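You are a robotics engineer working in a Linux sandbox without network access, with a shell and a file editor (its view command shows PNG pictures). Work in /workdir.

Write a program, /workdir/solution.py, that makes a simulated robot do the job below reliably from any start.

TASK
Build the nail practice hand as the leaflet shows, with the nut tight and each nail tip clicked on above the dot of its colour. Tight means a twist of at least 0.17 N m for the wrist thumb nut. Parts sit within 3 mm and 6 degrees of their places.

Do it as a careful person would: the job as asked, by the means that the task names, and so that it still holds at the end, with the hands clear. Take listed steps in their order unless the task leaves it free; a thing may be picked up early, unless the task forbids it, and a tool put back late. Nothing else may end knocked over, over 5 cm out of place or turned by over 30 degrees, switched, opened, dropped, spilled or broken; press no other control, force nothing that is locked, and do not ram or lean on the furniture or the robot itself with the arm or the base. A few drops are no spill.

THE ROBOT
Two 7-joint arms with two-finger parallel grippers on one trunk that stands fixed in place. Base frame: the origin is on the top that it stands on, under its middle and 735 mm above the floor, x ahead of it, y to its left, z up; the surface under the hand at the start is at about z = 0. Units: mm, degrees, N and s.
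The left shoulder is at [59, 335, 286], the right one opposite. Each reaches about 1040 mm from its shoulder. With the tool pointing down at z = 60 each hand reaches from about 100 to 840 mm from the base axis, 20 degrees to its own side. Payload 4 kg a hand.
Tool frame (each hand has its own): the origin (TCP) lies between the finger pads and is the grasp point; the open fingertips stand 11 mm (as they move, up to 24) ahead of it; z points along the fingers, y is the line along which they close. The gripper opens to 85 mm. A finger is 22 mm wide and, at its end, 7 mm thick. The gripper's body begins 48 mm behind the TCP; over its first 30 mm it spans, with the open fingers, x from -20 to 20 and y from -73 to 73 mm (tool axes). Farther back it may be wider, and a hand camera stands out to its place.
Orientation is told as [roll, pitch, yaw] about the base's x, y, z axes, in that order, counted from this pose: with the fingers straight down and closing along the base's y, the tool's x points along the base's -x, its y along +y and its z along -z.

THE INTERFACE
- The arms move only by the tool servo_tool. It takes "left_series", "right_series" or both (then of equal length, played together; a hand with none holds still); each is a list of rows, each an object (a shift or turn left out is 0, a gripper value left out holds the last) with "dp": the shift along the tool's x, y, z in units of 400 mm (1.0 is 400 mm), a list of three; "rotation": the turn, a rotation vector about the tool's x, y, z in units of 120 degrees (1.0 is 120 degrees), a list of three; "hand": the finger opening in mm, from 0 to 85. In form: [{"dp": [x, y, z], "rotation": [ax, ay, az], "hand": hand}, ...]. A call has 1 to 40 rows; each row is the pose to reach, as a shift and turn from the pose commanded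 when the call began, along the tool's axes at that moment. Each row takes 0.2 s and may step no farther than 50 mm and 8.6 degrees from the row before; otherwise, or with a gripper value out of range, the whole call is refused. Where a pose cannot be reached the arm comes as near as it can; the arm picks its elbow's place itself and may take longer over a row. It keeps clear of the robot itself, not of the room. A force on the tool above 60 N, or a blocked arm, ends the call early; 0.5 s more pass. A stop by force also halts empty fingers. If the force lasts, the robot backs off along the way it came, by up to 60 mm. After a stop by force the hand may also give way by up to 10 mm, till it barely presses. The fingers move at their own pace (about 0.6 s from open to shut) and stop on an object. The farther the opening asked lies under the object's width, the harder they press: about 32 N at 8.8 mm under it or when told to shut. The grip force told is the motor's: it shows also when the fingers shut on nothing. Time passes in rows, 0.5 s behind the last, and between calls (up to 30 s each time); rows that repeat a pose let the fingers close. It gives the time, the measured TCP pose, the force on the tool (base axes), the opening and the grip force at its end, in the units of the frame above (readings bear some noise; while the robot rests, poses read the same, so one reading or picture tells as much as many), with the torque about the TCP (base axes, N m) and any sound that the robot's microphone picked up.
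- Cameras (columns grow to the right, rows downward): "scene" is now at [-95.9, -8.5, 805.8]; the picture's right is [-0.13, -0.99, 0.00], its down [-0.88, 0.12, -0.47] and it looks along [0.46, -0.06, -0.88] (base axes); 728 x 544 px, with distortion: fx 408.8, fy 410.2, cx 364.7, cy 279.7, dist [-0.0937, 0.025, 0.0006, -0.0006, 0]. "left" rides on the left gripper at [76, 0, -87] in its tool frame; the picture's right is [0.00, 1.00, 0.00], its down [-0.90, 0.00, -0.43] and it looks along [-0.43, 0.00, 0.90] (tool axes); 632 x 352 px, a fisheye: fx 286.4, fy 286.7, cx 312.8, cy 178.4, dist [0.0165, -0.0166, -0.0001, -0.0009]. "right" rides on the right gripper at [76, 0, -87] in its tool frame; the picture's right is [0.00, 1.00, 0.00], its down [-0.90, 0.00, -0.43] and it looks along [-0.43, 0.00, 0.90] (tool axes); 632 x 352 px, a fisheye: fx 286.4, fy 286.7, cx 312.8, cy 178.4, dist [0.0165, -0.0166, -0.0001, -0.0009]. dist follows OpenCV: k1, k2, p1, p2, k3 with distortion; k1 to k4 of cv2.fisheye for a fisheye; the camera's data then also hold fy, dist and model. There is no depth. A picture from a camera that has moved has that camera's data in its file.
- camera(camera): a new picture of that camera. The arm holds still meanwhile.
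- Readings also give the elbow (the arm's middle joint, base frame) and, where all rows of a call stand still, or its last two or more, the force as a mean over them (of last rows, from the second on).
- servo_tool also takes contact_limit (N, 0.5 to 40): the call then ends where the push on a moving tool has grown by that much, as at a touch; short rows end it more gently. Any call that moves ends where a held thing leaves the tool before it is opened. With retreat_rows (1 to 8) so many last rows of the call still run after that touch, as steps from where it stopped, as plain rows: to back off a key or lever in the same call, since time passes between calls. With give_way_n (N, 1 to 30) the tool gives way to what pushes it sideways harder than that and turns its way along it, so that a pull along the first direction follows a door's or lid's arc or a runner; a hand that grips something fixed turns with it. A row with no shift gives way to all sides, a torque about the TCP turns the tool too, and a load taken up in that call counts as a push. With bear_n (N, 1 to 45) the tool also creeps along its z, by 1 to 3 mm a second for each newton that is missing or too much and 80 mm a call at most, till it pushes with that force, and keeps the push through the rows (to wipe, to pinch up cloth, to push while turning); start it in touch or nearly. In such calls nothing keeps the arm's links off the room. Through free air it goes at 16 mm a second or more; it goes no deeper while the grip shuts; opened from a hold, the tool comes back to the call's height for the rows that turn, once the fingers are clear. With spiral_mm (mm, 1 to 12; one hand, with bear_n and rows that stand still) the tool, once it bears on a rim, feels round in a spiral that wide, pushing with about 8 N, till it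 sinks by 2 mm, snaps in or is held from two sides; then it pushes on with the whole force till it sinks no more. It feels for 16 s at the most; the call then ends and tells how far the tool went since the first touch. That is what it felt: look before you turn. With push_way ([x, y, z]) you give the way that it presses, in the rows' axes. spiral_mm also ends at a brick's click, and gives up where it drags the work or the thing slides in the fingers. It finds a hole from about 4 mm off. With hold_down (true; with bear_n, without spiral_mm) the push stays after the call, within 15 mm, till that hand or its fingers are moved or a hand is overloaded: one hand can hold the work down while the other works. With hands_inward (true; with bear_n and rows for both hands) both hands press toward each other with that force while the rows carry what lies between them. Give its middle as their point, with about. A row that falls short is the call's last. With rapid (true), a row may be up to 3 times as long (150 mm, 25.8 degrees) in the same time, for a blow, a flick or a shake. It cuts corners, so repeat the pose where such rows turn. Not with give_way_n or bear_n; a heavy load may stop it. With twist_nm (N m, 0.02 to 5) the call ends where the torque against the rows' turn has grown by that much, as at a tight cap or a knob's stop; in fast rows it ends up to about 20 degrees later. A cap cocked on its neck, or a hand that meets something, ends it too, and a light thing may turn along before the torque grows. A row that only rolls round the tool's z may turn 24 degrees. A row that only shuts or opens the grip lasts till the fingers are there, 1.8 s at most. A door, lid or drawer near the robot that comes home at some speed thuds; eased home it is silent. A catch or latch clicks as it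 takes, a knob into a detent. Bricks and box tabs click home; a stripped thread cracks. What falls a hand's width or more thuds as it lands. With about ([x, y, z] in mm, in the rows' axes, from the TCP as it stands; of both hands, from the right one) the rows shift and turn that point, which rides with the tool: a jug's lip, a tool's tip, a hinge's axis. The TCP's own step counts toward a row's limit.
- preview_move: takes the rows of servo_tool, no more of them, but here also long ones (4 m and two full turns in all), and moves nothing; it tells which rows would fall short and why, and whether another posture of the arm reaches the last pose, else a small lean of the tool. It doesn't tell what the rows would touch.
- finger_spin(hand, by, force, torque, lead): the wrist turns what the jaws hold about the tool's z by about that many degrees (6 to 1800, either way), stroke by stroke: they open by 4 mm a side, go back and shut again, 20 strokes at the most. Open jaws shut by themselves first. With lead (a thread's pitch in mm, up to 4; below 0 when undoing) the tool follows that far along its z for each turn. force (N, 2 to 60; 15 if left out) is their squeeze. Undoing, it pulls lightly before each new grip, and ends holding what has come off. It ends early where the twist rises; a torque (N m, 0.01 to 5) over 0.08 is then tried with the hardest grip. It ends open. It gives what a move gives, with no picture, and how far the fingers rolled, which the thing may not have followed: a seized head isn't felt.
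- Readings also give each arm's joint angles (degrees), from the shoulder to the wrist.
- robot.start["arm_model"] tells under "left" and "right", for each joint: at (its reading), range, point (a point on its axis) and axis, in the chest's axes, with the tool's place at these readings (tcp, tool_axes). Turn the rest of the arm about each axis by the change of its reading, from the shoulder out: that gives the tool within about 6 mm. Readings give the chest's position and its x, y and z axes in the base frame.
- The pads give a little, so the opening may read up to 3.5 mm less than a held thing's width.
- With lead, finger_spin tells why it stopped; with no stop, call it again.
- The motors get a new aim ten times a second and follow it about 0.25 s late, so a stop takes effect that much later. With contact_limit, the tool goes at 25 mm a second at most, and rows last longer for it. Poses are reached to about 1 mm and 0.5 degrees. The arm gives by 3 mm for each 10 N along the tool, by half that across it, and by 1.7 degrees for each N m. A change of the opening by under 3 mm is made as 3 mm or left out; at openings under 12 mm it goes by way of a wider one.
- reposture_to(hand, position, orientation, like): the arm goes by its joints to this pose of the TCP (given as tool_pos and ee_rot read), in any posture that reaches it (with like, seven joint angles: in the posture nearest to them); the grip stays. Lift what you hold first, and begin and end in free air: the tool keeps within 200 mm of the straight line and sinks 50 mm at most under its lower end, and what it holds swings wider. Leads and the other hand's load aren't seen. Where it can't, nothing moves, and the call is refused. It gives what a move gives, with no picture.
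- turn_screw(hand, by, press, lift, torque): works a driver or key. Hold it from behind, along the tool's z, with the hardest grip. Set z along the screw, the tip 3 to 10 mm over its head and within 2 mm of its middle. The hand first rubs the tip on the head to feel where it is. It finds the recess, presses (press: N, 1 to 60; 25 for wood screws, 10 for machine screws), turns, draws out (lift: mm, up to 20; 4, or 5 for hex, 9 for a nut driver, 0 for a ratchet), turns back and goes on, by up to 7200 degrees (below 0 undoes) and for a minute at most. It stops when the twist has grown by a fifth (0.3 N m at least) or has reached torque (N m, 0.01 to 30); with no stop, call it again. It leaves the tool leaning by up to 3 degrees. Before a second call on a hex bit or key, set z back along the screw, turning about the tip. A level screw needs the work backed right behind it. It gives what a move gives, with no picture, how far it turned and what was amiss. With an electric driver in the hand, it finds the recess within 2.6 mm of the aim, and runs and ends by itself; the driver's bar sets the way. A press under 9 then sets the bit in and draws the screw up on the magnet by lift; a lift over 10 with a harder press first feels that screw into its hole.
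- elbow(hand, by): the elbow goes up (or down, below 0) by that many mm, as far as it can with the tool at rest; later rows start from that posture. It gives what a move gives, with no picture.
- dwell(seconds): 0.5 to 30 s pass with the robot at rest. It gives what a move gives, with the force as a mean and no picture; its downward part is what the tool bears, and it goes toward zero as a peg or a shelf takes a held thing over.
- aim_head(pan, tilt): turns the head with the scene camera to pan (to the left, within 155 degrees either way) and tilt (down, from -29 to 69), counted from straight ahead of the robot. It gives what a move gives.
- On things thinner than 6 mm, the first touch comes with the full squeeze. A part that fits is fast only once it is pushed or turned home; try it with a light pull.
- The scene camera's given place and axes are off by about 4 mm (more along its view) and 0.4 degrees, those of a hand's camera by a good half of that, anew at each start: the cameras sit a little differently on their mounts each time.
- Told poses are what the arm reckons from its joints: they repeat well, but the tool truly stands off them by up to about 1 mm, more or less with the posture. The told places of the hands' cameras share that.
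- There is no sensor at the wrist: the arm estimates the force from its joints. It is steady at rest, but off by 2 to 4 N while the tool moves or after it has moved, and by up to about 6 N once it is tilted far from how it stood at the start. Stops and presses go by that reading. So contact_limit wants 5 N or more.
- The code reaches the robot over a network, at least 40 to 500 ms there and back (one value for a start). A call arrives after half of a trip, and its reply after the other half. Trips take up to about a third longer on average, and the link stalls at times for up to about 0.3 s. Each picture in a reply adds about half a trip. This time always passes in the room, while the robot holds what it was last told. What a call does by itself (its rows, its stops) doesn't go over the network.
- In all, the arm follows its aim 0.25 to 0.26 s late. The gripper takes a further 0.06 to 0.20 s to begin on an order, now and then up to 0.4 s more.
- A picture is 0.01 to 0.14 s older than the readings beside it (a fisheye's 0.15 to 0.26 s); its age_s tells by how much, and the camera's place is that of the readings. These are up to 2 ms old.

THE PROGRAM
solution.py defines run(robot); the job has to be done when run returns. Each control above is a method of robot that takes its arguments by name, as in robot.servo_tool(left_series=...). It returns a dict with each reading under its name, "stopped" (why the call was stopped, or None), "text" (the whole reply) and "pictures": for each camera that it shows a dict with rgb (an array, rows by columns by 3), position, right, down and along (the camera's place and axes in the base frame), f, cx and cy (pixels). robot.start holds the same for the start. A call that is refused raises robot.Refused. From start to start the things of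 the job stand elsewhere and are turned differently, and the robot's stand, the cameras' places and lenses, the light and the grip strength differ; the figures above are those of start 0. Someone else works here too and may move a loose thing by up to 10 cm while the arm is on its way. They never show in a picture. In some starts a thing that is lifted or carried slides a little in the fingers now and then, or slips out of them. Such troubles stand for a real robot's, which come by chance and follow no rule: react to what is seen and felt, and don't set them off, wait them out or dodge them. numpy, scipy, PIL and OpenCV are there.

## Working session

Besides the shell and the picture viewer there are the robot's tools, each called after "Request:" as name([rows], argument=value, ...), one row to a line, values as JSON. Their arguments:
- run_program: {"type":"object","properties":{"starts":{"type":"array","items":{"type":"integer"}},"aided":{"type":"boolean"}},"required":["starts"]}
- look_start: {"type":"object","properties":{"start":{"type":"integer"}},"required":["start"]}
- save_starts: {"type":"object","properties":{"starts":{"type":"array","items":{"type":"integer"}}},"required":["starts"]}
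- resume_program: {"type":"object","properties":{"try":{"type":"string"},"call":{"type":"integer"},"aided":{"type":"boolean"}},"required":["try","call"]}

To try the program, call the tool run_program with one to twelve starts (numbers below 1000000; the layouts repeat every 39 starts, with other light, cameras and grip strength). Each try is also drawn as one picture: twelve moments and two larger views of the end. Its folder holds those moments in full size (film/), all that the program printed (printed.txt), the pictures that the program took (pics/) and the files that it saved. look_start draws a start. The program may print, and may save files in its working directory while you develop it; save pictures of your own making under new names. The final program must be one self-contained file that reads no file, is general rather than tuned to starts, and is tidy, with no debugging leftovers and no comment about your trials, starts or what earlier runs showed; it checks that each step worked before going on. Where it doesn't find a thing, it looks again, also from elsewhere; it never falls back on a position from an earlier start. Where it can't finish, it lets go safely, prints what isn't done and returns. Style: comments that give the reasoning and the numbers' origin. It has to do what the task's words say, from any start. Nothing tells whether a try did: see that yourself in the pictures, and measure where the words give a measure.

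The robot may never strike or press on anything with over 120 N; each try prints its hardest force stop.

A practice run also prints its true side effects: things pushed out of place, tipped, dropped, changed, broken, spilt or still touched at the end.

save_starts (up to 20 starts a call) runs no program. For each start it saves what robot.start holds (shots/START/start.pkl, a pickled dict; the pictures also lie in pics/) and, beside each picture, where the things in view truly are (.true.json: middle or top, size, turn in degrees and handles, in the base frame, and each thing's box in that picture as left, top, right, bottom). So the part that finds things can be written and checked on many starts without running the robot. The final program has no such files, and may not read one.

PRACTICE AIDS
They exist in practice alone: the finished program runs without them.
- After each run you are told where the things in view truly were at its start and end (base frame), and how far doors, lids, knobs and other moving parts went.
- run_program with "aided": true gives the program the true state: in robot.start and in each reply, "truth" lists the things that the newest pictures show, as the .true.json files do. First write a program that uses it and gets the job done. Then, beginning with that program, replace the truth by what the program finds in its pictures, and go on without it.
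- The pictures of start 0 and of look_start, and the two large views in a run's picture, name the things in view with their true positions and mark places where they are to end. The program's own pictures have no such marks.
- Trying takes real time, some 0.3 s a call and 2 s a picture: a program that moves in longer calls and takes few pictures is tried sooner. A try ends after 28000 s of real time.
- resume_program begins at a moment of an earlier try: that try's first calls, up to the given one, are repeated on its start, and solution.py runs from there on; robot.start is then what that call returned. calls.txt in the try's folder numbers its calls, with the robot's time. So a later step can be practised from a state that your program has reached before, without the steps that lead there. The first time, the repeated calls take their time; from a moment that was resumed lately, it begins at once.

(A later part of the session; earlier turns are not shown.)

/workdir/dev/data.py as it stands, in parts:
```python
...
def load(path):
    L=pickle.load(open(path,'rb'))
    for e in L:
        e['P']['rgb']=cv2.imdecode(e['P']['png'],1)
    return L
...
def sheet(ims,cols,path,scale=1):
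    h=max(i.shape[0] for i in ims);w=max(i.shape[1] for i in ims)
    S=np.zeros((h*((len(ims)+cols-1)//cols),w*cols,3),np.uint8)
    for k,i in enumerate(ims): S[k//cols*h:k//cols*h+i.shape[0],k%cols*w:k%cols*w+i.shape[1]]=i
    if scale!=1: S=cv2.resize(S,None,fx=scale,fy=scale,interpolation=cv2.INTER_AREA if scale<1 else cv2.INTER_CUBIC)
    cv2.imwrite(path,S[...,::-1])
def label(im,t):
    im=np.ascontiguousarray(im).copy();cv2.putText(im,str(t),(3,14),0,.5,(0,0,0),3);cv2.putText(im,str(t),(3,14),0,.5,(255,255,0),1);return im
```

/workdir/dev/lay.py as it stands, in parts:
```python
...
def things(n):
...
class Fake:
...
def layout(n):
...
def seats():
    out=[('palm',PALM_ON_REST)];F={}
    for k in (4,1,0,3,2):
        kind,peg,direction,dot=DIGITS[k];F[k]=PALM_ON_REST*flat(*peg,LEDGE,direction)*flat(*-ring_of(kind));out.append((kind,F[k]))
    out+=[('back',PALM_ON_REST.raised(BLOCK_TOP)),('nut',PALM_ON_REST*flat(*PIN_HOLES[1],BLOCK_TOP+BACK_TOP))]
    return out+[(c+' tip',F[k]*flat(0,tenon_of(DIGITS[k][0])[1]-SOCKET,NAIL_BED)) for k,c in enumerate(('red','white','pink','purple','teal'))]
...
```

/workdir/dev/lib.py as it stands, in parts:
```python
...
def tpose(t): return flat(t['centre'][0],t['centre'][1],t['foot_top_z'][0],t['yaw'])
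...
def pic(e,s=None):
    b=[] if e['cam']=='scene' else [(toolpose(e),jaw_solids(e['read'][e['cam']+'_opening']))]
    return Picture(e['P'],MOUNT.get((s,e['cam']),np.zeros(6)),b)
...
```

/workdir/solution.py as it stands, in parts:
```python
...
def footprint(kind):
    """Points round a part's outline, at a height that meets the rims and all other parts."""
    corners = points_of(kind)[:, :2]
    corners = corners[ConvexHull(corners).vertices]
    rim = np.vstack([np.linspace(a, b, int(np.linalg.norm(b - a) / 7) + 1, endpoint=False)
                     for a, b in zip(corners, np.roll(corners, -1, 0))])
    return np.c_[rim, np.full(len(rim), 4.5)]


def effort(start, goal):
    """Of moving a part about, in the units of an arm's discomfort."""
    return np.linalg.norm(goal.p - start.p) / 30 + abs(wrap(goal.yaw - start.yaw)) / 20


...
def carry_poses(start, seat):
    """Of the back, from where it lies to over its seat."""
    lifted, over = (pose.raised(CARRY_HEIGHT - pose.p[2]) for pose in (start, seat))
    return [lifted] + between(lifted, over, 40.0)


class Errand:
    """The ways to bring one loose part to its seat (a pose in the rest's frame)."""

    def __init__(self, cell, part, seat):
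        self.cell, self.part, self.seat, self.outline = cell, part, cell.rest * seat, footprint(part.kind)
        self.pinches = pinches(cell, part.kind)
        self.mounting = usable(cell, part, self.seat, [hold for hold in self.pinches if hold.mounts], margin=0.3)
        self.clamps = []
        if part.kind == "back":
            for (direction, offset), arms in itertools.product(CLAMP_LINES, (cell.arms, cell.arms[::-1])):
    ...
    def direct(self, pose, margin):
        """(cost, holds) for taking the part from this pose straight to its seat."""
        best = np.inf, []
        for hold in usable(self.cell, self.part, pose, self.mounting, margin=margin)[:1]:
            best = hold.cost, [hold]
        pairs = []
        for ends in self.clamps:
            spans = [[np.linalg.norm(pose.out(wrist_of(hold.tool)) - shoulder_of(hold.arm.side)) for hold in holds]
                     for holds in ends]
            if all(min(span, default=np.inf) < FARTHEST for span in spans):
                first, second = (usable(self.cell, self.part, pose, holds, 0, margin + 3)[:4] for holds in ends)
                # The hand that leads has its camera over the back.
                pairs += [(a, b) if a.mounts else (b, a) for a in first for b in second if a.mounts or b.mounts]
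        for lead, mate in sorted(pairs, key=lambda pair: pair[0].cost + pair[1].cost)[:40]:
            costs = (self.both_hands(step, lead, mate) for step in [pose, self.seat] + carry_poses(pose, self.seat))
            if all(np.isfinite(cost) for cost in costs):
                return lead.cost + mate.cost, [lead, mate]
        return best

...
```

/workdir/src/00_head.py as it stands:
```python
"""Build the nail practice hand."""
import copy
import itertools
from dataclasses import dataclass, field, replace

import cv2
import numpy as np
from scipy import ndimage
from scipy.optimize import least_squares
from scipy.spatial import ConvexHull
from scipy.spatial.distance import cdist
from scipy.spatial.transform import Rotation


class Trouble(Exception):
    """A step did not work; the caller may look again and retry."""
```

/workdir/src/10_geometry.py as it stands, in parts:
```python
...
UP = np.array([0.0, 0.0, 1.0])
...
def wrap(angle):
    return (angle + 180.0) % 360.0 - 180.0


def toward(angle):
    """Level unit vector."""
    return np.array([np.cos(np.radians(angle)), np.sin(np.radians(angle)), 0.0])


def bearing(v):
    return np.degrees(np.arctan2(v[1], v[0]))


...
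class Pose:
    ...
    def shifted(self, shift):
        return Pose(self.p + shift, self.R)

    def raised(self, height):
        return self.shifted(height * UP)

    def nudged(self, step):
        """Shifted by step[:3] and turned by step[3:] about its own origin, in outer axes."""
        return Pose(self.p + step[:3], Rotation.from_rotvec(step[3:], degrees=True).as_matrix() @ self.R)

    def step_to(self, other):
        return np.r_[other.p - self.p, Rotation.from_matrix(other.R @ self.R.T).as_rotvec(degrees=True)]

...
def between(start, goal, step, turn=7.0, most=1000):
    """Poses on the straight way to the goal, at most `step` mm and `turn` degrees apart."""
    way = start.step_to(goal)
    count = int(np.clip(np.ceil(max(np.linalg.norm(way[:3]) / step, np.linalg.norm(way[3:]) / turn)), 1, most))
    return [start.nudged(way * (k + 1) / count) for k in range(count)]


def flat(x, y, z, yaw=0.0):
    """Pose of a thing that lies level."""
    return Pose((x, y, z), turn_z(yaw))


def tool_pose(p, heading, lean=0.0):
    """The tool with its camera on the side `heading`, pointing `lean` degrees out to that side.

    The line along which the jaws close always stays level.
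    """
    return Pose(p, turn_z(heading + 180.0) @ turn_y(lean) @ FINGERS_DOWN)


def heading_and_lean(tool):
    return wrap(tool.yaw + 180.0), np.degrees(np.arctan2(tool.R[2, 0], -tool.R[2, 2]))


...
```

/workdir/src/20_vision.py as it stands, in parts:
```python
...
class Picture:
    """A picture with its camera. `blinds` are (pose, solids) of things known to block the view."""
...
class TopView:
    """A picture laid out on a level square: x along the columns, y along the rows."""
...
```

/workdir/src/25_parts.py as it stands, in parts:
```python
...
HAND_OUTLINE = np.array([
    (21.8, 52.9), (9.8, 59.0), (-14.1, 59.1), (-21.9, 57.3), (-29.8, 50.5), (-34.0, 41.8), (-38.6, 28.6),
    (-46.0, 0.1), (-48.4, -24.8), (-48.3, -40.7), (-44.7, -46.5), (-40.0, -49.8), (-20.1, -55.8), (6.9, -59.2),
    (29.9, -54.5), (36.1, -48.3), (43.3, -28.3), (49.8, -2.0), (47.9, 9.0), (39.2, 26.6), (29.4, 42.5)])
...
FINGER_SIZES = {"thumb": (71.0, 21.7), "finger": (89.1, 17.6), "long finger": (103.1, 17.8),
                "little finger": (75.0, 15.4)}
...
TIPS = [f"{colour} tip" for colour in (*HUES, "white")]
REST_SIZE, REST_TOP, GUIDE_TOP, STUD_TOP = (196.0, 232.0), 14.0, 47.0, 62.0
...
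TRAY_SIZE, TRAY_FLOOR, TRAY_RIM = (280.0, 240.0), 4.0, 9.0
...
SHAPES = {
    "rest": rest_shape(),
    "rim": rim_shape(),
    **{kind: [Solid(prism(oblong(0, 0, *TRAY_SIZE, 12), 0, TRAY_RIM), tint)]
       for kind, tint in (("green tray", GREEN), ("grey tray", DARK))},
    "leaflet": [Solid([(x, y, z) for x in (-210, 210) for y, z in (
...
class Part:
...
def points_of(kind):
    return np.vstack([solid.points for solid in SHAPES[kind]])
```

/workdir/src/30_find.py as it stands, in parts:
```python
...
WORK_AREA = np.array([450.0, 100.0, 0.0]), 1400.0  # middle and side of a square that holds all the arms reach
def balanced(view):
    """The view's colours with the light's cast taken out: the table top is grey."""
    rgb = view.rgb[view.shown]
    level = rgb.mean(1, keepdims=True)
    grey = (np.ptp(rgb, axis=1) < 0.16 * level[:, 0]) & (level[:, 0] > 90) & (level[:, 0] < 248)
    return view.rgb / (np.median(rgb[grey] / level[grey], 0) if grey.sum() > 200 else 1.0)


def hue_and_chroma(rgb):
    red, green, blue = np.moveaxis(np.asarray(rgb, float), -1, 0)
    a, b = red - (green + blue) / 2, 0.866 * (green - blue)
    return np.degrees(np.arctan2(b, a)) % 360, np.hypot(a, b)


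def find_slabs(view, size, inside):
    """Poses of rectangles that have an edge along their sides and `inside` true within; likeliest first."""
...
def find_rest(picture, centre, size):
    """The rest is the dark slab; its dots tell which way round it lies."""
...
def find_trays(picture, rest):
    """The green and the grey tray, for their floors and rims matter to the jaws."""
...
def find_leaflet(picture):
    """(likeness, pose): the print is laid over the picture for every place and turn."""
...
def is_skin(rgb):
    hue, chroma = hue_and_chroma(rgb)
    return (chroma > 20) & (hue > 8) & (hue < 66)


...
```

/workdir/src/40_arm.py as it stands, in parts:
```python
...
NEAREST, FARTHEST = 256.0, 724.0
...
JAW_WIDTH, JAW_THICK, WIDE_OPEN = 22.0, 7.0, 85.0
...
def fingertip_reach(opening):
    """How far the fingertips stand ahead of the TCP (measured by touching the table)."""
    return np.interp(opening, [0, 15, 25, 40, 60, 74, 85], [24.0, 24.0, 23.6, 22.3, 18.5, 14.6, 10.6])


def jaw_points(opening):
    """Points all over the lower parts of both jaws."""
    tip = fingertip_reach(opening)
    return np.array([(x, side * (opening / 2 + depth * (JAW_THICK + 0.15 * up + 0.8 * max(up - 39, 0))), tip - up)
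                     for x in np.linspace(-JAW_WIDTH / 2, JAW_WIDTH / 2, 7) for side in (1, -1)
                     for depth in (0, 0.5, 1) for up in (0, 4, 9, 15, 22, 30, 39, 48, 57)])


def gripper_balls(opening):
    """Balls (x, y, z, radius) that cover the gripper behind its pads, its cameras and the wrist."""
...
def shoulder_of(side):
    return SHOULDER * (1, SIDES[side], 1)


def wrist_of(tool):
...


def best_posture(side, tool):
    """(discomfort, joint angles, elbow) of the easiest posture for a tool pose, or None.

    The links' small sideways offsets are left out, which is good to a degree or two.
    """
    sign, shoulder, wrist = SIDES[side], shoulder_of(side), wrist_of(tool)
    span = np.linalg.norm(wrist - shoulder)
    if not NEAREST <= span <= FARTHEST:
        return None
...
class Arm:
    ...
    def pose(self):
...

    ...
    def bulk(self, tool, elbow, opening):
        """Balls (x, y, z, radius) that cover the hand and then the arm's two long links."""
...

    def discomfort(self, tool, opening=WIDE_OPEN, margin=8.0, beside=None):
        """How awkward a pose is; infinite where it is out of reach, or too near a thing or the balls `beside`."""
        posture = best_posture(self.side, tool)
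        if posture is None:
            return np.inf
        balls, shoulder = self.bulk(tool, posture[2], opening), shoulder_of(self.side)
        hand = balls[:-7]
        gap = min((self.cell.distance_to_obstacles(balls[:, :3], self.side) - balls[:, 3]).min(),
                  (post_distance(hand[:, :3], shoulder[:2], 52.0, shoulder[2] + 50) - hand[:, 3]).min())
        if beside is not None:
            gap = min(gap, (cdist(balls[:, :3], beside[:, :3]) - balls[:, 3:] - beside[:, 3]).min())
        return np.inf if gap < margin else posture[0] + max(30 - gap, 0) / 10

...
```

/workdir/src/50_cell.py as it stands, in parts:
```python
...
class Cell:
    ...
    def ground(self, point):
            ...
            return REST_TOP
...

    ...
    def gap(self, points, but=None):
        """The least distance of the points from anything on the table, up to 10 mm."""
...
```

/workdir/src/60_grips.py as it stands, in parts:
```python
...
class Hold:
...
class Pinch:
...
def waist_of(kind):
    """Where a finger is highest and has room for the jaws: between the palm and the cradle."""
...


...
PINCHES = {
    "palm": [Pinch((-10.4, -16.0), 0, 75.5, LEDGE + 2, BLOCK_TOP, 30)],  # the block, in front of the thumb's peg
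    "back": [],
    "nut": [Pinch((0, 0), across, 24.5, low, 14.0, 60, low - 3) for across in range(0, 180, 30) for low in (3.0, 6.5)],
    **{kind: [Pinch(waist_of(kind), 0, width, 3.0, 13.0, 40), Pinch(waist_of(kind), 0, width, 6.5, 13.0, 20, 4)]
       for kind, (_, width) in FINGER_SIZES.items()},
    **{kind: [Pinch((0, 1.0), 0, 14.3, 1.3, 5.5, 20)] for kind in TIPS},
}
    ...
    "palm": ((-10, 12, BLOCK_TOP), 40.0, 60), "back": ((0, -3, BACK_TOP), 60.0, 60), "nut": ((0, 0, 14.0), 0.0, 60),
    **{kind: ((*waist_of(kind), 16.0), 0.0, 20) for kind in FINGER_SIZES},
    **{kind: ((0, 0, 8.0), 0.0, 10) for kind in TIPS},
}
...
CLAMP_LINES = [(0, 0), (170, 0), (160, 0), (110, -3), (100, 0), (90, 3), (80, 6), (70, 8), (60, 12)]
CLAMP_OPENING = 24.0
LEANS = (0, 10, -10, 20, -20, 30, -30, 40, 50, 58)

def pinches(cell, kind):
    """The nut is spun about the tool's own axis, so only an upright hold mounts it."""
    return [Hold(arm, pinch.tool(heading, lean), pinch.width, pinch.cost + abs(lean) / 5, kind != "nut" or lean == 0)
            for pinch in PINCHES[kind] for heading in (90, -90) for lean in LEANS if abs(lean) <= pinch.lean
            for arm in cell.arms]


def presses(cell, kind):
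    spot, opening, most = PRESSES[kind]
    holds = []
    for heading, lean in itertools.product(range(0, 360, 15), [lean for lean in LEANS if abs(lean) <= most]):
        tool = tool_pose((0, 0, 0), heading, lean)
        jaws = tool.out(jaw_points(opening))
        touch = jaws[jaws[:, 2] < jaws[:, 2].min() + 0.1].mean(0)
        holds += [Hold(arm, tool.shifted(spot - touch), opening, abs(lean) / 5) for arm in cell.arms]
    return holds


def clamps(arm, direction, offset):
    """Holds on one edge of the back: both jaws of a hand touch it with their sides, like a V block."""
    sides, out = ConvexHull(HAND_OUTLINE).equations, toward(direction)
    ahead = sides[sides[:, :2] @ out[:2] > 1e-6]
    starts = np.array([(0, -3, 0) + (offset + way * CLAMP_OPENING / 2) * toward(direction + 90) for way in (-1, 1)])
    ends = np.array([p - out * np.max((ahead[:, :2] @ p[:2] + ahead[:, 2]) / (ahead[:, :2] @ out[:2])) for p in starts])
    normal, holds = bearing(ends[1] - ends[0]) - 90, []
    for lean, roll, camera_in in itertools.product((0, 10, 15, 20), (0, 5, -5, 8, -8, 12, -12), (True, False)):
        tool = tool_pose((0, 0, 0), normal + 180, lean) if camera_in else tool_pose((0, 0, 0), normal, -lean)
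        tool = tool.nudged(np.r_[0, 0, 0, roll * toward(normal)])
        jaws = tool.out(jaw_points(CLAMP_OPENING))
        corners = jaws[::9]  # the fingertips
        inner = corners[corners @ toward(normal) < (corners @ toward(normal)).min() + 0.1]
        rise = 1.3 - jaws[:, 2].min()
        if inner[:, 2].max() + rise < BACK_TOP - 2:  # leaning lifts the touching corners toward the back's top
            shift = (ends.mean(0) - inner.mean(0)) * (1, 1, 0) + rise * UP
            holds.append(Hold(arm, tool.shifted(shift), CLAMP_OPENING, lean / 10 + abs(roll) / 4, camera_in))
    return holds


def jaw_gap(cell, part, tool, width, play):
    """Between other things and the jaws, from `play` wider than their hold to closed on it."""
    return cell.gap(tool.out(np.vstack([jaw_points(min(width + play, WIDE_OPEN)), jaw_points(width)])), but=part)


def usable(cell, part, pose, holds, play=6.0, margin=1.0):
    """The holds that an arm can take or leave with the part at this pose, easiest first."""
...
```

```bash
cd /workdir && python3 - <<'E'
import re
p='src/60_grips.py';s=open(p).read()
s=s.replace('''    **{kind: [Pinch((0, 1.0), 0, 14.3, 1.3, 5.5, 20)] for kind in TIPS},''','''    **{kind: [Pinch((0, 1.0), 0, 14.3, 0.7, 5.0, 40)] for kind in TIPS},''')
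s=s.replace('''    **{kind: ((*waist_of(kind), 16.0), 0.0, 20) for kind in FINGER_SIZES},
    **{kind: ((0, 0, 8.0), 0.0, 10) for kind in TIPS},''','''    **{kind: ((*waist_of(kind), 16.0), 0.0, 40) for kind in FINGER_SIZES},
    **{kind: ((0, 0, 8.0), 0.0, 40) for kind in TIPS},''')
s=s.replace('CLAMP_OPENING = 24.0','''CLAMP_OPENING = 16.0
# (lean toward the back, roll along its edge): with more, a jaw's corner would ride over the 12 mm edge.
CLAMP_SLANTS = [(lean, side * roll) for lean, rolls in ((0, (8, 14, 20)), (5, (14,)), (10, (8,)), (15, (4,)))
                for roll in rolls for side in (1, -1)] + [(0, 0), (10, 0), (20, 0)]''')
a=s.index('def pinches(');b=s.index('def presses(')
s=s[:a]+'''def pinches(cell, kind):
    """The nut is spun about the tool's own axis, and a tip pushed straight home: a leaning hold won't mount them."""
    most = 0 if kind == "nut" else 20 if kind in TIPS else 90
    return [Hold(arm, pinch.tool(heading, lean), pinch.width, pinch.cost + abs(lean) / 5, abs(lean) <= most)
            for pinch in PINCHES[kind] for heading in (90, -90) for lean in LEANS if abs(lean) <= pinch.lean
            for arm in cell.arms]


'''+s[b:]
a=s.index('def clamps(');b=s.index('def jaw_gap(')
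s=s[:a]+'''def clamps(arm, direction, offset):
    """Holds on one edge of the back: both jaws of a hand touch it with their sides, like a V block."""
    sides, out = ConvexHull(HAND_OUTLINE).equations, toward(direction)
    ahead = sides[sides[:, :2] @ out[:2] > 1e-6]
    starts = [(0, -3, 0) + (offset + way * (CLAMP_OPENING + JAW_THICK) / 2) * toward(direction + 90) for way in (-1, 1)]
    ends = np.array([p - out * np.max((ahead[:, :2] @ p[:2] + ahead[:, 2]) / (ahead[:, :2] @ out[:2])) for p in starts])
    normal, holds = bearing(ends[1] - ends[0]) - 90, []
    for (lean, roll), camera_in in itertools.product(CLAMP_SLANTS, (True, False)):
        tool = tool_pose((0, 0, 0), normal + 180, lean) if camera_in else tool_pose((0, 0, 0), normal, -lean)
        tool = tool.nudged(np.r_[0, 0, 0, roll * toward(normal)])
        jaws = tool.out(jaw_points(CLAMP_OPENING))
        touch = tool.out((-JAW_WIDTH / 2 * (-1) ** camera_in, 0, fingertip_reach(CLAMP_OPENING)))
        shift = (ends.mean(0) - touch) * (1, 1, 0) + (1.0 - jaws[:, 2].min()) * UP
        holds.append(Hold(arm, tool.shifted(shift), CLAMP_OPENING, lean / 10 + abs(roll) / 4, camera_in))
    return holds


'''+s[b:]
open(p,'w').write(s)

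p='src/40_arm.py';s=open(p).read()
s=s.replace('''def best_posture(side, tool):''','''def balls_gap(first, second):
    return (cdist(first[:, :3], second[:, :3]) - first[:, 3:] - second[:, 3]).min()


def best_posture(side, tool):''')
s=s.replace("gap = min(gap, (cdist(balls[:, :3], beside[:, :3]) - balls[:, 3:] - beside[:, 3]).min())","gap = min(gap, balls_gap(balls, beside))")
open(p,'w').write(s)
E
cat > src/65_plan.py <<'E'


# --------------------------------------------------------------------------
# Planning: how a part gets to its seat, and where it has to lie first if it can't go straight there
# --------------------------------------------------------------------------
CARRY_HEIGHT = STUD_TOP + 8  # of a part's underside over the rest
SPARE = 4.0  # more margin asked of a place that a part is moved to, since it won't get there exactly


@dataclass
class Move:
    how: str  # "mount", "carry" or "slide"
    part: Part
    holds: list
    goal: Pose = None


def footprint(kind):
    """Points round a part's outline, at a height that meets the rims and all other parts."""
    corners = points_of(kind)[:, :2]
    corners = corners[ConvexHull(corners).vertices]
    rim = np.vstack([np.linspace(a, b, int(np.linalg.norm(b - a) / 7) + 1, endpoint=False)
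                     for a, b in zip(corners, np.roll(corners, -1, 0))])
    return np.c_[rim, np.full(len(rim), 4.5)]


def effort(start, goal):
    """Of moving a part about, in the units of an arm's discomfort."""
    return np.linalg.norm(goal.p - start.p) / 30 + abs(wrap(goal.yaw - start.yaw)) / 20


def cheapest(start, poses, cost_of, enough=12):
    """The best of the `enough` nearest poses that have a finite cost, or None."""
    costs = ((effort(start, pose) + cost_of(pose), pose) for pose in sorted(poses, key=lambda p: effort(start, p)))
    found = itertools.islice((pair for pair in costs if np.isfinite(pair[0])), enough)
    return min(found, key=lambda pair: pair[0], default=(np.inf, None))[1]


def carry_poses(start, seat):
    """Of the back, from where it lies to over its seat."""
    lifted, over = (pose.raised(CARRY_HEIGHT - pose.p[2]) for pose in (start, seat))
    return [lifted] + between(lifted, over, 40.0)


def clamp_pairs(cell, part, seat):
    """(lead, mate) for all the ways that both hands fit round the back on its seat. The lead's camera is over it."""
    balls, pairs = gripper_balls(CLAMP_OPENING), []
    for (direction, offset), arms in itertools.product(CLAMP_LINES, (cell.arms, cell.arms[::-1])):
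        ends = clamps(arms[0], direction, offset), clamps(arms[1], direction + 180, -offset)
        ends = [[(hold, np.c_[hold.tool.out(balls[:, :3]), balls[:, 3]])
                 for hold in usable(cell, part, seat.raised(6), holds, play=0)] for holds in ends]
        pairs += [(a, b) if a.mounts else (b, a) for (a, a_balls), (b, b_balls) in itertools.product(*ends)
                  if (a.mounts or b.mounts) and balls_gap(a_balls, b_balls) > 8]
    return pairs


def both_reach(pose, lead, mate):
    tool = pose * mate.tool
    if np.isinf(mate.arm.discomfort(tool, mate.width)):
        return False
    beside = mate.arm.bulk(tool, best_posture(mate.arm.side, tool)[2], mate.width)
    return np.isfinite(lead.arm.discomfort(pose * lead.tool, lead.width, beside=beside))


class Errand:
    """The ways to bring one loose part to its seat (a pose in the rest's frame)."""

    def __init__(self, cell, part, seat):
        self.cell, self.part, self.seat, self.outline = cell, part, cell.rest * seat, footprint(part.kind)
        self.pinches = pinches(cell, part.kind)
        self.mounting = usable(cell, part, self.seat, [hold for hold in self.pinches if hold.mounts], margin=0.3)
        self.pairs = clamp_pairs(cell, part, self.seat) if part.kind == "back" else []
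        self.wrists = np.array([[wrist_of(hold.tool) for hold in pair] for pair in self.pairs])
        self.shoulders = np.array([[shoulder_of(hold.arm.side) for hold in pair] for pair in self.pairs])
        self.pair_costs = np.array([lead.cost + mate.cost for lead, mate in self.pairs])

    def next_move(self, margin):
        """What to do next, with the jaws `margin` clear of other things; None if there is no way."""
        holds = self.direct(self.part.pose, margin)[1]
        if holds:
            return Move("mount", self.part, holds)
        return self.stopover(margin) or self.slide(margin + SPARE) or self.slide(margin + 1)

    def direct(self, pose, margin):
        """(cost, holds) for taking the part from this pose straight to its seat."""
        if self.pairs:
            return self.two_handed(pose, margin)
        holds = usable(self.cell, self.part, pose, self.mounting, margin=margin)[:1]
        return (holds[0].cost if holds else np.inf), holds

    def two_handed(self, pose, margin):
        spans = np.linalg.norm(pose.out(self.wrists) - self.shoulders, axis=-1).max(1)
        costs = np.where(spans < FARTHEST - 2 * margin, self.pair_costs + np.maximum(spans - 680, 0) / 6, np.inf)
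        fits = functools.cache(lambda hold: usable(self.cell, self.part, pose, [hold], 0, margin + 3))
        ready = (k for k in np.argsort(costs)[:np.isfinite(costs).sum()] if all(map(fits, self.pairs[k])))
        for k in itertools.islice(ready, 40):
            if all(both_reach(step, *self.pairs[k]) for step in [pose, self.seat] + carry_poses(pose, self.seat)):
                return costs[k], list(self.pairs[k])
        return np.inf, []

    def room(self, pose):
        return self.cell.gap(pose.out(self.outline), but=self.part)

    def stopover(self, margin, away_from=None):
        """Set the part down in a tray so that it can go straight on from there."""
        cell, part = self.cell, self.part
        holds = usable(cell, part, part.pose, self.pinches, margin=margin)[:8]

        def holds_at(pose):
            return usable(cell, part, pose, holds, play=12, margin=margin + SPARE)

        def cost_of(pose):
            found = self.room(pose) > 6 and holds_at(pose)
            return found[0].cost + self.direct(pose, margin + SPARE)[0] if found else np.inf

        spots = [tray.pose * flat(x, y, TRAY_FLOOR, yaw) for tray in cell.trays
                 for x in range(-90, 91, 30) for y in range(-75, 76, 30) for yaw in range(0, 360, 30)]
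        spots = [spot for spot in spots if away_from is None or np.linalg.norm(spot.p - away_from) > 280]
        goal = holds and cheapest(part.pose, spots, cost_of, enough=40)
        return Move("carry", part, holds_at(goal)[:1], goal) if goal else None

    def slide(self, margin):
        """Slide the part in a straight line toward the nearest pose that it can be taken from."""
        cell, part, start, large = self.cell, self.part, self.part.pose, self.part.kind in ("palm", "back")
        least = min(self.room(start) - 0.5, 3.0)

        def cost_of(pose):
            if cell.ground(pose.p) != cell.ground(start.p) or self.room(pose) < 3:
                return np.inf
            if large:
                cost = self.direct(pose, margin)[0]
            else:  # a stopover can follow
                cost = min((hold.cost for hold in usable(cell, part, pose, self.pinches, 10, margin)), default=np.inf)
            free = np.isfinite(cost) and all(self.room(step) > least for step in between(start, pose, 8.0, 6.0))
            return cost if free else np.inf

        shifts, turns = (range(-208, 209, 13), range(-150, 151, 15)) if large else (range(-60, 61, 6), [0])
        goal = cheapest(start, [start.nudged(np.array([x, y, 0, 0, 0, turn]))
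                                for x in shifts for y in shifts for turn in turns if x or y or turn], cost_of)
        if goal is None:
            return None
        # No one press may reach all the way; then take the one that gets farthest.
        holds, move = usable(cell, part, start, presses(cell, part.kind), play=0, margin=0.5), None
        steps = between(start, goal, 10.0, 5.0)
        for step in steps:
            holds = [replace(hold, cost=hold.cost + cost / len(steps)) for hold in holds
                     if np.isfinite(cost := hold.arm.discomfort(step * hold.tool, hold.width))]
            if holds:
                move = Move("slide", part, [min(holds, key=lambda hold: hold.cost)], step)
        return move
E
sed -i 's/^import copy$/import copy\nimport functools/' src/00_head.py
sed -i '0,/^@dataclass$/s//@dataclass(eq=False)/' src/60_grips.py
cat > dev/t_plan.py <<'E'
from lay import *
import sys
def hs(h,pose): 
    t=pose*h.tool;return f"{h.arm.side[0]}({heading_and_lean(t)[0]:.0f},{heading_and_lean(t)[1]:.0f},r{np.degrees(np.arcsin(t.R[2,1])):.0f})"
for n in map(int,sys.argv[1:]):
    cell=layout(n);t0=time.time();print('==',n,len(cell.loose),flush=True);S=seats()
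    for kind,seat in S:
        c=[p for p in cell.loose if p.kind==kind]
        if not c: cell.built.append(Part(kind,seat));continue
        part=c[0];msg=[];t1=time.time();E=Errand(cell,part,seat)
        for k in range(8):
            m=E.next_move(2.0)
            if not m:
                for o in sorted((o for o in cell.loose if o is not part and np.linalg.norm(o.pose.p-part.pose.p)<280),key=lambda o:np.linalg.norm(o.pose.p-part.pose.p)):
                    m=Errand(cell,o,dict(S)[o.kind]).stopover(2.0,part.pose.p)
                    if m: break
            if not m: msg.append('STUCK');break
            if m.how=='mount':
                if msg or kind=='back' or m.holds[0].cost>10: msg.append(f'take {m.holds[0].cost:.0f} '+' '.join(hs(h,part.pose) for h in m.holds)+f' turn {wrap(E.seat.yaw-part.pose.yaw):.0f}')
                break
            msg.append(f'{m.how} {m.part.kind if m.part is not part else ""} {hs(m.holds[0],m.part.pose)} {m.part.pose.step_to(m.goal)[[0,1,5]].round().astype(int).tolist()}');m.part.pose=m.goal
        if msg: print('  ',kind,*msg,f'{time.time()-t1:.0f}s',sep=' | ',flush=True)
        cell.loose.remove(part);part.pose=seat;cell.built.append(part)
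E
export OMP_NUM_THREADS=1 OPENBLAS_NUM_THREADS=1; (timeout 560 python3 dev/t_plan.py 0 2 3 6 13 > tmp/p1.txt 2>&1 &  timeout 560 python3 dev/t_plan.py 15 17 18 23 24 25 > tmp/p2.txt 2>&1; wait); cat tmp/p1.txt tmp/p2.txt
```

```text
== 0 13
   | palm | slide  r(-10,30,r0) [0, 0, 45] | take 6 l(-55,30,r0) turn 59 | 1s
   | back | slide  l(-11,58,r0) [-130, 52, -75] | take 5 r(112,0,r20) l(112,-20,r0) turn -30 | 9s
   | nut | carry  l(-17,20,r0) [-443, -104, -13] | take 0 l(0,0,r0) turn 4 | 7s
   | teal tip | carry  l(11,-30,r0) [84, 13, -11] | take 0 l(0,0,r0) turn -22 | 2s
== 2 13
   | palm | slide  r(-180,-20,r0) [-13, 0, -15] | take 6 r(-105,-20,r0) turn -166 | 1s
   | back | slide  r(30,40,r0) [-130, 13, -75] | take 3 r(96,10,r8) l(102,-15,r4) turn -106 | 15s
   | nut | carry  l(-71,30,r0) [-399, -62, -19] | take 0 l(-30,0,r0) turn 119 | 7s
   | white tip | slide  r(58,0,r0) [0, 18, 0] | take 4 r(148,-10,r0) turn -38 | 1s
== 3 13
   | palm | slide  r(-13,20,r0) [0, 0, 30] | take 6 l(122,-30,r0) turn 152 | 1s
   | back | slide  r(47,50,r0) [-130, 39, -90] | take 2 r(77,20,r0) l(77,-0,r20) turn -88 | 9s
   | teal tip | slide  r(37,-30,r0) [0, 48, 0] | take 2 r(112,0,r0) turn -44 | 2s
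== 6 13
   | palm | slide  l(-25,30,r0) [0, 0, -30] | take 6 r(-130,-30,r0) turn 49 | 1s
   | long finger | slide  l(-87,0,r0) [0, 12, 0] | take 0 l(3,0,r0) turn -78 | 5s
   | back | slide  r(5,50,r0) [-130, 65, 0] | take 5 l(-115,-0,r-20) r(-121,-20,r0) turn 19 | 5s
   | nut | carry  l(-14,50,r0) [-626, -154, 44] | take 0 l(0,0,r0) turn -81 | 7s
   | pink tip | slide  r(107,0,r0) [0, -18, 0] | take 0 l(-163,0,r0) turn 88 | 3s
   | teal tip | carry  l(-15,-30,r0) [75, -5, -15] | take 0 l(-30,0,r0) turn -77 | 2s
== 13 13
   | palm | slide  r(-180,-20,r0) [-13, 0, -15] | take 6 r(-105,-20,r0) turn -170 | 1s
   | back | slide  r(45,40,r0) [-117, 0, -90] | take 2 r(78,20,r0) l(78,-0,r20) turn -95 | 11s
   | teal tip | slide  r(60,-20,r0) [0, 42, 0] | take 2 r(-45,0,r0) turn 104 | 2s
== 15 13
   | palm | slide  r(29,20,r0) [-13, 0, -30] | take 6 r(-121,-30,r0) turn 15 | 1s
   | back | slide  l(4,58,r0) [-130, -13, -75] | take 2 r(67,20,r0) l(67,0,r20) turn -95 | 9s
   | purple tip | slide  r(10,0,r0) [36, -6, 0] | take 5 r(100,-10,r0) turn 145 | 1s
== 17 13
   | back | slide  r(14,40,r0) [-104, 91, 15] | take 5 l(-118,-0,r-20) r(-116,-20,r0) turn 49 | 8s
   | nut | carry  l(-9,40,r0) [-549, -99, 7] | take 0 l(148,0,r0) turn 125 | 7s
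   | pink tip | slide  r(20,-20,r0) [0, 54, 0] | take 3 r(125,0,r0) turn 154 | 2s
   | purple tip | slide  r(83,0,r0) [0, -24, 0] | take 0 l(173,0,r0) turn 91 | 4s
== 18 13
   | palm | slide  r(-11,30,r0) [0, 26, 30] | take 6 l(-41,30,r0) turn -44 | 1s
   | back | slide  r(11,58,r0) [-143, -13, -45] | take 5 l(-105,0,r-20) r(-104,-10,r-8) turn 24 | 12s
   | nut | carry  l(-21,20,r0) [-423, 3, -8] | take 0 l(-89,0,r0) turn 4 | 6s
   | purple tip | slide  r(39,0,r0) [24, 12, 0] | take 0 l(129,0,r0) turn 137 | 3s
== 23 13
   | back | slide  r(47,50,r0) [-135, 74, -85] | take 2 r(70,20,r0) l(70,0,r20) turn -83 | 9s
   | nut | carry  l(-17,30,r0) [-485, -90, -13] | take 0 l(60,0,r0) turn -151 | 8s
   | white tip | slide  r(33,0,r0) [-12, 18, 0] | take 2 r(-177,0,r0) turn -73 | 2s
   | pink tip | slide  l(152,0,r0) [0, -18, 0] | take 0 l(32,0,r0) turn 63 | 2s
== 24 13
   | back | slide  r(13,40,r0) [-130, 65, 0] | take 5 l(-113,-0,r-20) r(-107,-15,r-4) turn 19 | 5s
   | nut | carry  r(42,50,r0) [-533, -81, 48] | take 0 l(-30,0,r0) turn -58 | 6s
   | teal tip | slide  r(45,0,r0) [-18, 12, 0] | take 1 r(75,0,r0) turn 171 | 1s
== 25 13
   | palm | slide  r(28,20,r0) [-13, -13, -15] | take 7 r(-107,-30,r0) turn 17 | 1s
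   | back | slide  r(13,40,r0) [-130, 39, 0] | take 3 l(-74,15,r-4) r(-72,-0,r-20) turn 2 | 4s
   | nut | carry  l(-162,-30,r0) [-445, -92, 12] | take 0 r(120,0,r0) turn 150 | 6s
   | pink tip | slide  l(-68,0,r0) [0, -18, 0] | take 0 l(22,0,r0) turn -106 | 4s
```

```bash
cd /workdir && export OMP_NUM_THREADS=1 OPENBLAS_NUM_THREADS=1; (timeout 570 python3 dev/t_plan.py 1 4 5 7 8 9 10 11 > tmp/p1.txt 2>&1 &  timeout 570 python3 dev/t_plan.py 12 14 16 19 20 21 22 > tmp/p2.txt 2>&1; wait); cat tmp/p1.txt tmp/p2.txt; cat dev/t_scene.py; sed -n 1,200p dev/collect.py | tail -40
```

```text
== 1 13
   | back | slide  l(-93,0,r0) [-26, -104, 0] | take 2 r(72,20,r0) l(72,-10,r0) turn 6 | 5s
   | pink tip | slide  l(-10,0,r0) [18, 0, 0] | take 0 r(80,0,r0) turn -71 | 4s
== 4 13
   | back | slide  l(-78,0,r0) [13, -65, 0] | take 1 l(-93,10,r0) r(-93,-20,r0) turn -99 | 8s
   | nut | carry  l(36,-10,r0) [80, 21, 6] | take 0 l(72,0,r0) turn -159 | 4s
== 5 13
   | finger | slide  r(93,0,r0) [0, -12, 0] | take 0 r(-177,0,r0) turn -156 | 6s
   | back | slide  l(75,0,r0) [-39, -104, -75] | take 3 r(84,20,r0) l(90,0,r0) turn -84 | 10s
   | red tip | slide  l(-4,0,r0) [12, 12, 0] | take 2 l(131,0,r0) turn -69 | 1s
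   | white tip | slide  l(13,0,r0) [24, -18, 0] | take 2 r(103,0,r0) turn -76 | 6s
== 7 13
   | back | slide  l(-100,0,r0) [-26, -91, 0] | take 2 r(68,20,r0) l(68,-10,r0) turn 9 | 5s
   | teal tip | slide  l(-100,0,r0) [-12, 0, 0] | take 4 l(-10,-10,r0) turn -17 | 2s
== 8 13
   | back | slide  l(-89,0,r0) [-39, -104, 0] | take 2 r(76,20,r0) l(76,-10,r0) turn 0 | 5s
   | red tip | slide  l(149,0,r0) [24, 0, 0] | take 0 l(-121,0,r0) turn 178 | 4s
   | white tip | slide  l(-65,0,r0) [0, 18, 0] | take 1 r(25,0,r0) turn -3 | 3s
== 9 13
   | back | slide  l(-115,0,r0) [-26, -91, 0] | take 2 r(62,20,r0) l(56,-10,r0) turn -58 | 5s
   | white tip | slide  l(-65,0,r0) [18, 0, 0] | take 0 r(25,0,r0) turn -87 | 2s
   | purple tip | slide  l(179,0,r0) [0, -24, 0] | take 0 l(-166,0,r0) turn 74 | 2s
== 10 13
   | back | slide  l(-88,0,r0) [-39, -78, 0] | take 2 r(77,20,r0) l(77,-10,r0) turn -3 | 4s
   | nut | carry  l(30,-30,r0) [169, 80, 2] | take 1 l(-148,0,r0) turn 147 | 3s
   | pink tip | slide  l(157,0,r0) [18, 0, 0] | take 1 r(-113,0,r0) turn 118 | 3s
   | teal tip | slide  l(40,0,r0) [-12, 12, 0] | take 5 l(130,-20,r0) turn -157 | 2s
== 11 13
   | thumb | slide  l(3,0,r0) [-24, 0, 0] | take 2 r(93,10,r0) turn -39 | 6s
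   | back | slide  l(-80,0,r0) [-13, -91, 0] | take 2 r(85,20,r0) l(85,-10,r0) turn -12 | 4s
   | nut | carry  l(-108,20,r0) [66, 42, -2] | take 0 l(-110,0,r0) turn 108 | 3s
   | purple tip | slide  l(-29,0,r0) [24, 0, 0] | take 0 r(61,0,r0) turn -72 | 4s
== 12 13
   | back | slide  l(-75,0,r0) [-26, -104, 0] | take 2 r(90,20,r0) l(90,-10,r0) turn -30 | 6s
   | pink tip | slide  l(-4,0,r0) [18, 0, 0] | take 0 r(86,0,r0) turn -95 | 4s
== 14 13
   | back | slide  l(10,0,r0) [-39, -78, 0] | take 3 r(94,20,r0) l(100,0,r0) turn -90 | 5s
   | nut | carry  l(22,-20,r0) [82, 50, 12] | take 1 l(-56,0,r0) turn 66 | 4s
   | red tip | slide  l(-176,0,r0) [24, -24, 0] | take 0 l(-86,0,r0) turn 152 | 4s
   | white tip | slide  l(-33,0,r0) [0, -18, 0] | take 6 r(-168,20,r0) turn -161 | 2s
   | purple tip | slide  l(19,-10,r0) [-12, 18, 0] | take 6 l(4,-20,r0) turn -3 | 1s
== 16 13
   | long finger | slide  r(-86,0,r0) [0, -24, 0] | take 0 r(4,0,r0) turn -172 | 4s
   | back | slide  l(-57,0,r0) [39, -104, 15] | take 2 l(-127,0,r0) r(-128,-20,r0) turn 138 | 18s
== 19 13
   | long finger | slide  l(-174,0,r0) [-12, 0, 0] | take 0 l(-84,0,r0) turn -5 | 4s
   | back | slide  l(-86,0,r0) [-39, -104, 0] | take 2 r(79,20,r0) l(79,-10,r0) turn -99 | 5s
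   | nut | carry  l(80,-10,r0) [168, 9, 14] | take 0 l(94,0,r0) turn 171 | 3s
   | red tip | slide  l(-3,0,r0) [24, 0, 0] | take 0 r(87,0,r0) turn -126 | 4s
   | pink tip | carry  r(129,-30,r0) [-3, -27, -9] | take 0 l(-60,0,r0) turn 151 | 2s
== 20 13
   | back | slide  l(-92,0,r0) [-13, -91, 0] | take 2 r(73,20,r0) l(73,-10,r0) turn 13 | 4s
   | pink tip | slide  r(85,0,r0) [0, -12, 0] | take 0 r(175,0,r0) turn -158 | 3s
== 21 13
   | finger | slide  r(-73,0,r0) [0, -12, 0] | take 1 r(17,0,r0) turn -109 | 3s
   | back | slide  l(75,0,r0) [0, -117, 0] | take 4 r(60,20,r0) l(60,-10,r0) turn 112 | 5s
   | nut | carry  l(19,-30,r0) [165, 13, 11] | take 0 l(-0,0,r0) turn 97 | 3s
== 22 13
   | back | slide  l(-36,0,r0) [0, -91, 0] | take 0 l(-106,0,r0) r(-108,-20,r0) turn -43 | 4s
   | red tip | slide  l(64,0,r0) [18, 0, 0] | take 0 l(154,0,r0) turn -87 | 3s
   | pink tip | slide  l(-62,0,r0) [12, -12, 0] | take 0 r(28,0,r0) turn -11 | 3s
from lib import *
import time
KIND={'palm piece':'palm','hand back piece':'back','wrist thumb nut':'nut','practice thumb':'thumb','practice finger':'finger','practice finger0':'finger','practice finger1':'finger','practice long finger':'long finger','practice little finger':'little finger',**{c+' nail tip':c+' tip' for c in('red','pink','purple','teal','white')}}
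def err(P,t,mod=360):
    if t is None: return None
    T=tpose(t);return f'{np.linalg.norm((P.p-T.p)[:2]):.0f}/{(P.yaw-T.yaw+mod/2)%mod-mod/2:.0f}'
def compare(found,W,vis):
    out=[];left=list(found)
    for n,t in W.items():
        if n not in KIND: continue
        T=tpose(t);m=[f for f in left if np.linalg.norm((f[1].pose.p-T.p)[:2])<20]
        if not m:
            if vis(n,T): out.append(f'MISS {KIND[n]}')
            continue
        k,f=m[0];left.remove(m[0])
        if k!=KIND[n]: out.append(f'{KIND[n]} AS {k}')
        elif k!='nut' and abs(wrap(f.pose.yaw-T.yaw))>15: out.append(f'{k} yaw {wrap(f.pose.yaw-T.yaw):.0f}')
    return out+[f'FALSE {k} {f.pose.p[:2].round()} {f.match:.2f}' for k,f in left]
if __name__=='__main__':
  for s in [int(a) for a in sys.argv[1:]] or sorted(RUNS):
    L=load(RUNS[s]);e=L[0];p=pic(e);W=e['world'];t0=time.time()
    lk,lp=find_leaflet(p);t1=time.time();p.blinds.append((lp,SHAPES['leaflet']))
    r=find_rest(p,*WORK_AREA);t2=time.time();tr=find_trays(p,r.pose);t3=time.time()
    g=lambda q:4. if any(box_distance(T.into(q)[:2],(-140,-120),(140,120))<0 for _,T in tr) else 0.
    F=find_parts(p,*WORK_AREA,g);t4=time.time()
    Wl=L[-1]['world']
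    print(s,f'leaf {lk:.2f}',err(lp,W['practice hand leaflet']),f'rest {r.match:.2f}',err(r.pose,W['practice hand rest']),'trays',[err(T,Wl.get(n),180) for (_,T),n in zip(tr,('palm parts tray','finger parts tray'))],compare(F,W,lambda n,T:True),np.diff([t0,t1,t2,t3,t4]).round(1))
                if not 8<=inpic<=30: continue
                ray=np.sin(np.radians(a))*toward(h)-np.cos(np.radians(a))*UP
                t2=t.shifted(target-ray*dist-t.R@CAMERA_ON_TOOL)
                if t2.p[2]<60: continue
                c=arm.discomfort(t2,opening)+ang/5+abs(inpic-off)/10+abs(wrap(h-heading_and_lean(arm.pose)[0]))/200
                if c<best[0]: best=(c,t2)
    return best
def run(robot):
    c=Cell(robot);rng=np.random.default_rng(int(abs(robot.start['left_tool_pos'][0])*10))
    t0=time.time()
    for a in c.arms.values(): a.park()
    c.pic('scene','scene')
    rest=c.pose('practice hand rest')
    names=[n for n in c.T if any(k in n for k in('piece','nail tip','finger','thumb')) and 'tray' not in n]
    H=range(0,360,30)
    def cost(a,n): return min(viewpose(a,c.pose(n).p,150,H,85)[0],20+viewpose(a,c.pose(n).p,260,H,85)[0])
    who={n:min(c.arms,key=lambda k:cost(c.arms[k],n)+(1.5 if (k=='left')!=('piece' in n or 'nut' in n) else 0)) for n in names}
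    for side,a in c.arms.items():
        def go(target,dist,hs,tag,opening=85):
            k,t=viewpose(a,np.array(target),dist,hs,opening)
            if t is None: k,t=viewpose(a,np.array(target),dist,H,opening)
            for d in (200,260,330):
                if t is None: k,t=viewpose(a,np.array(target),d,H,opening)
            if t is None: print('no view',tag);return
            try: a.travel(t,opening)
            except (Trouble,robot.Refused) as e: print('trouble',tag,e);return
            c.pic(side,tag)
            if np.abs(a.pose.step_to(t)).max()>1.5: print(tag,side,np.round(a.pose.step_to(t),1),a.reading('joint angles').round())
        h0=bearing(rest.p-shoulder_of(side))
        for h in(h0-80,h0+80): go(rest.out((0,-30,14)),230,[h-15,h,h+15],'rest')
        tray='palm parts tray' if side=='left' else 'finger parts tray'
        mine=[n for n in names if who[n]==side]
        if mine: go(np.mean([c.pose(n).p for n in mine],0),260,H,'survey')
        for n in mine:
            if 'finger' in n and rng.random()<.4: continue
            y=c.pose(n).yaw
            go(c.pose(n).p+[*rng.normal(0,4,2),8],150 if 'nail' not in n else 135,[y+90,y-90],n)
        a.park()
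    print('real',time.time()-t0)
    pickle.dump(c.log,open('log.pkl','wb'))
```

```bash
cd /workdir
cat > dev/t_scene.py <<'E'
from lay import *
def err(P,t,mod=360):
    if t is None: return None
    T=tpose(t);return f'{np.linalg.norm((P.p-T.p)[:2]):.0f}/{(P.yaw-T.yaw+mod/2)%mod-mod/2:.0f}'
def scene_cases(args):
  for a in args:
    s=int(a.rstrip('s'));T=things(s);W={}
    for t in T: W.setdefault(t['name'],t)
    if a.endswith('s') or s not in RUNS: yield a,Picture(Fake(s).start['pictures']['scene']),W,T
    else: yield a,pic(load(RUNS[s])[0]),W,T
if __name__=='__main__':
  for a,p,W,T in scene_cases(sys.argv[1:]):
    t0=time.time();lk,lp=find_leaflet(p);t1=time.time();p.blinds.append((lp,SHAPES['leaflet']))
    r=find_rest(p,*WORK_AREA);t2=time.time();tr=find_trays(p,r.pose);t3=time.time()
    print(a,f'leaf {lk:.2f}',err(lp,W['practice hand leaflet']),f'rest {r.match:.2f} {r.seen:.2f}',err(r.pose,W['practice hand rest']),'trays',[(err(t.pose,W.get(n),180),t.pose.p[:2].round().tolist()) for t,n in zip(tr,('palm parts tray','finger parts tray'))],np.diff([t0,t1,t2,t3]).round(1),flush=True)
E
export OMP_NUM_THREADS=1 OPENBLAS_NUM_THREADS=1; (timeout 570 python3 dev/t_scene.py $(seq 0 12) > tmp/p1.txt 2>&1 &  timeout 570 python3 dev/t_scene.py $(seq 13 25) > tmp/p2.txt 2>&1; wait); cat tmp/p1.txt tmp/p2.txt
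```

```text
0 leaf 0.91 12/2 rest 0.94 1.00 10/-0 trays [('19/0', [880.0, 6.0]), ('5/0', [270.0, -33.0])] [1.3 1.7 2.8]
1 leaf 0.92 8/-1 rest 0.98 1.00 4/-0 trays [('9/-0', [398.0, 511.0]), ('2/-0', [387.0, -85.0])] [1.3 1.6 3. ]
2 leaf 0.93 7/2 rest 0.94 1.00 7/0 trays [('8/-0', [836.0, -43.0]), ('8/0', [265.0, -38.0])] [1.3 1.7 2.9]
3 leaf 0.95 10/1 rest 0.96 1.00 8/0 trays [('10/-0', [849.0, -58.0]), ('6/-0', [268.0, -41.0])] [1.3 1.8 3. ]
4 leaf 0.95 2/-1 rest 0.99 1.00 6/-0 trays [('6/-0', [271.0, 489.0]), ('11/-0', [285.0, -124.0])] [1.3 1.7 2.9]
5 leaf 0.93 6/-1 rest 0.99 1.00 6/0 trays [('8/-0', [386.0, 526.0]), ('8/-0', [376.0, -87.0])] [1.3 1.7 2.9]
6 leaf 0.92 11/3 rest 0.91 1.00 15/-0 trays [('18/-1', [875.0, 36.0]), ('11/0', [266.0, -24.0])] [1.4 1.6 2.9]
7 leaf 0.93 6/-1 rest 0.99 1.00 4/0 trays [('6/0', [344.0, 513.0]), ('5/0', [383.0, -81.0])] [1.3 1.7 3. ]
8 leaf 0.93 9/-1 rest 0.98 1.00 4/-0 trays [('6/-1', [416.0, 501.0]), ('4/-0', [388.0, -88.0])] [1.3 1.7 3. ]
9 leaf 0.93 5/-1 rest 0.99 1.00 2/0 trays [('3/0', [327.0, 516.0]), ('1/0', [386.0, -85.0])] [1.3 1.7 3. ]
10 leaf 0.94 13/-1 rest 0.99 1.00 8/0 trays [('9/0', [341.0, 506.0]), ('8/-0', [343.0, -84.0])] [1.3 1.6 3. ]
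11 leaf 0.92 8/1 rest 0.99 1.00 4/0 trays [('4/-0', [337.0, 502.0]), ('3/0', [395.0, -94.0])] [1.4 2.  3.5]
12 leaf 0.93 15/0 rest 0.95 1.00 8/-1 trays [('6/-0', [350.0, 515.0]), ('11/-0', [374.0, -86.0])] [1.5 1.9 3.3]
13 leaf 0.95 16/1 rest 0.46 1.00 38/84 trays [('17/1', [851.0, -29.0]), ('6/1', [271.0, -35.0])] [1.3 1.8 2.9]
14 leaf 0.63 14/-1 rest 0.98 1.00 3/0 trays [(None, [307.0, 501.0]), (None, [284.0, -86.0])] [1.3 1.6 3. ]
15 leaf 0.56 222/152 rest 0.95 0.86 5/0 trays [(None, [237.0, -44.0])] [1.3 1.7 3. ]
16 leaf 0.54 288/-80 rest 0.94 1.00 4/0 trays [(None, [379.0, 489.0]), ('3/0', [387.0, -83.0])] [1.3 1.7 2.9]
17 leaf 0.57 432/-24 rest 0.95 1.00 15/-1 trays [(None, [879.0, 16.0]), ('11/-0', [283.0, -36.0])] [1.3 1.7 3. ]
18 leaf 0.57 448/59 rest 0.40 1.00 704/-99 trays [(None, [269.0, -34.0])] [1.3 1.7 3. ]
19 leaf 0.59 256/-70 rest 0.90 1.00 5/-0 trays [(None, [393.0, 509.0]), ('10/-0', [376.0, -81.0])] [1.4 1.7 3. ]
20 leaf 0.69 3/6 rest 0.98 1.00 3/-0 trays [(None, [372.0, 503.0]), ('2/-0', [379.0, -90.0])] [1.3 1.7 3. ]
21 leaf 0.63 13/-2 rest 0.93 1.00 15/0 trays [(None, [407.0, 508.0]), ('12/0', [391.0, -75.0])] [1.3 1.7 2.9]
22 leaf 0.55 1/-1 rest 0.99 1.00 4/-0 trays [(None, [367.0, 514.0]), ('4/-1', [395.0, -88.0])] [1.3 1.7 3. ]
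23 leaf 0.66 17/0 rest 0.97 1.00 10/0 trays [(None, [855.0, 6.0]), ('11/0', [260.0, -25.0])] [1.3 1.5 2.8]
24 leaf 0.55 358/-21 rest 0.97 1.00 7/1 trays [(None, [867.0, -2.0]), ('6/0', [263.0, -30.0])] [1.4 1.9 3.4]
25 leaf 0.66 10/-1 rest 0.94 1.00 3/-1 trays [(None, [851.0, 8.0]), ('3/-0', [268.0, -33.0])] [1.5 1.9 3.4]
```

```bash
cd /workdir && cat > dev/_a.py <<'E'
from t_scene import *
ims=[]
for a,p,W,T in scene_cases(['13','6','12','18']):
    ims.append(label(p.rgb.astype(np.uint8),a))
    if a in('13','18'):
        view = TopView(p, (*WORK_AREA[0][:2], 10.0), WORK_AREA[1], 3.0)
        level = view.rgb.mean(2)
        dark = (level < 0.8 * np.percentile(level[view.shown], 75)) & (hue_and_chroma(balanced(view))[1] < 30)
        print(a,[(s.p[:2].round(),s.yaw) for s in find_slabs(view,REST_SIZE,dark+.6*is_skin(balanced(view)))],tpose(W['practice hand rest']).p,W['practice hand rest']['yaw'])
sheet(ims,2,'tmp/a.png',1.1)
E
python3 dev/_a.py
```

```text
13 [(array([590., -15.]), np.float64(84.0)), (array([224., -36.]), np.float64(0.0)), (array([800., 735.]), np.float64(0.0))] [570. -39.   0.] -5.0
18 [(array([1016., -543.]), np.float64(4.0)), (array([551.,  42.]), np.float64(4.0)), (array([1067., -438.]), np.float64(84.0))] [543.  37.   0.] -175.0
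```

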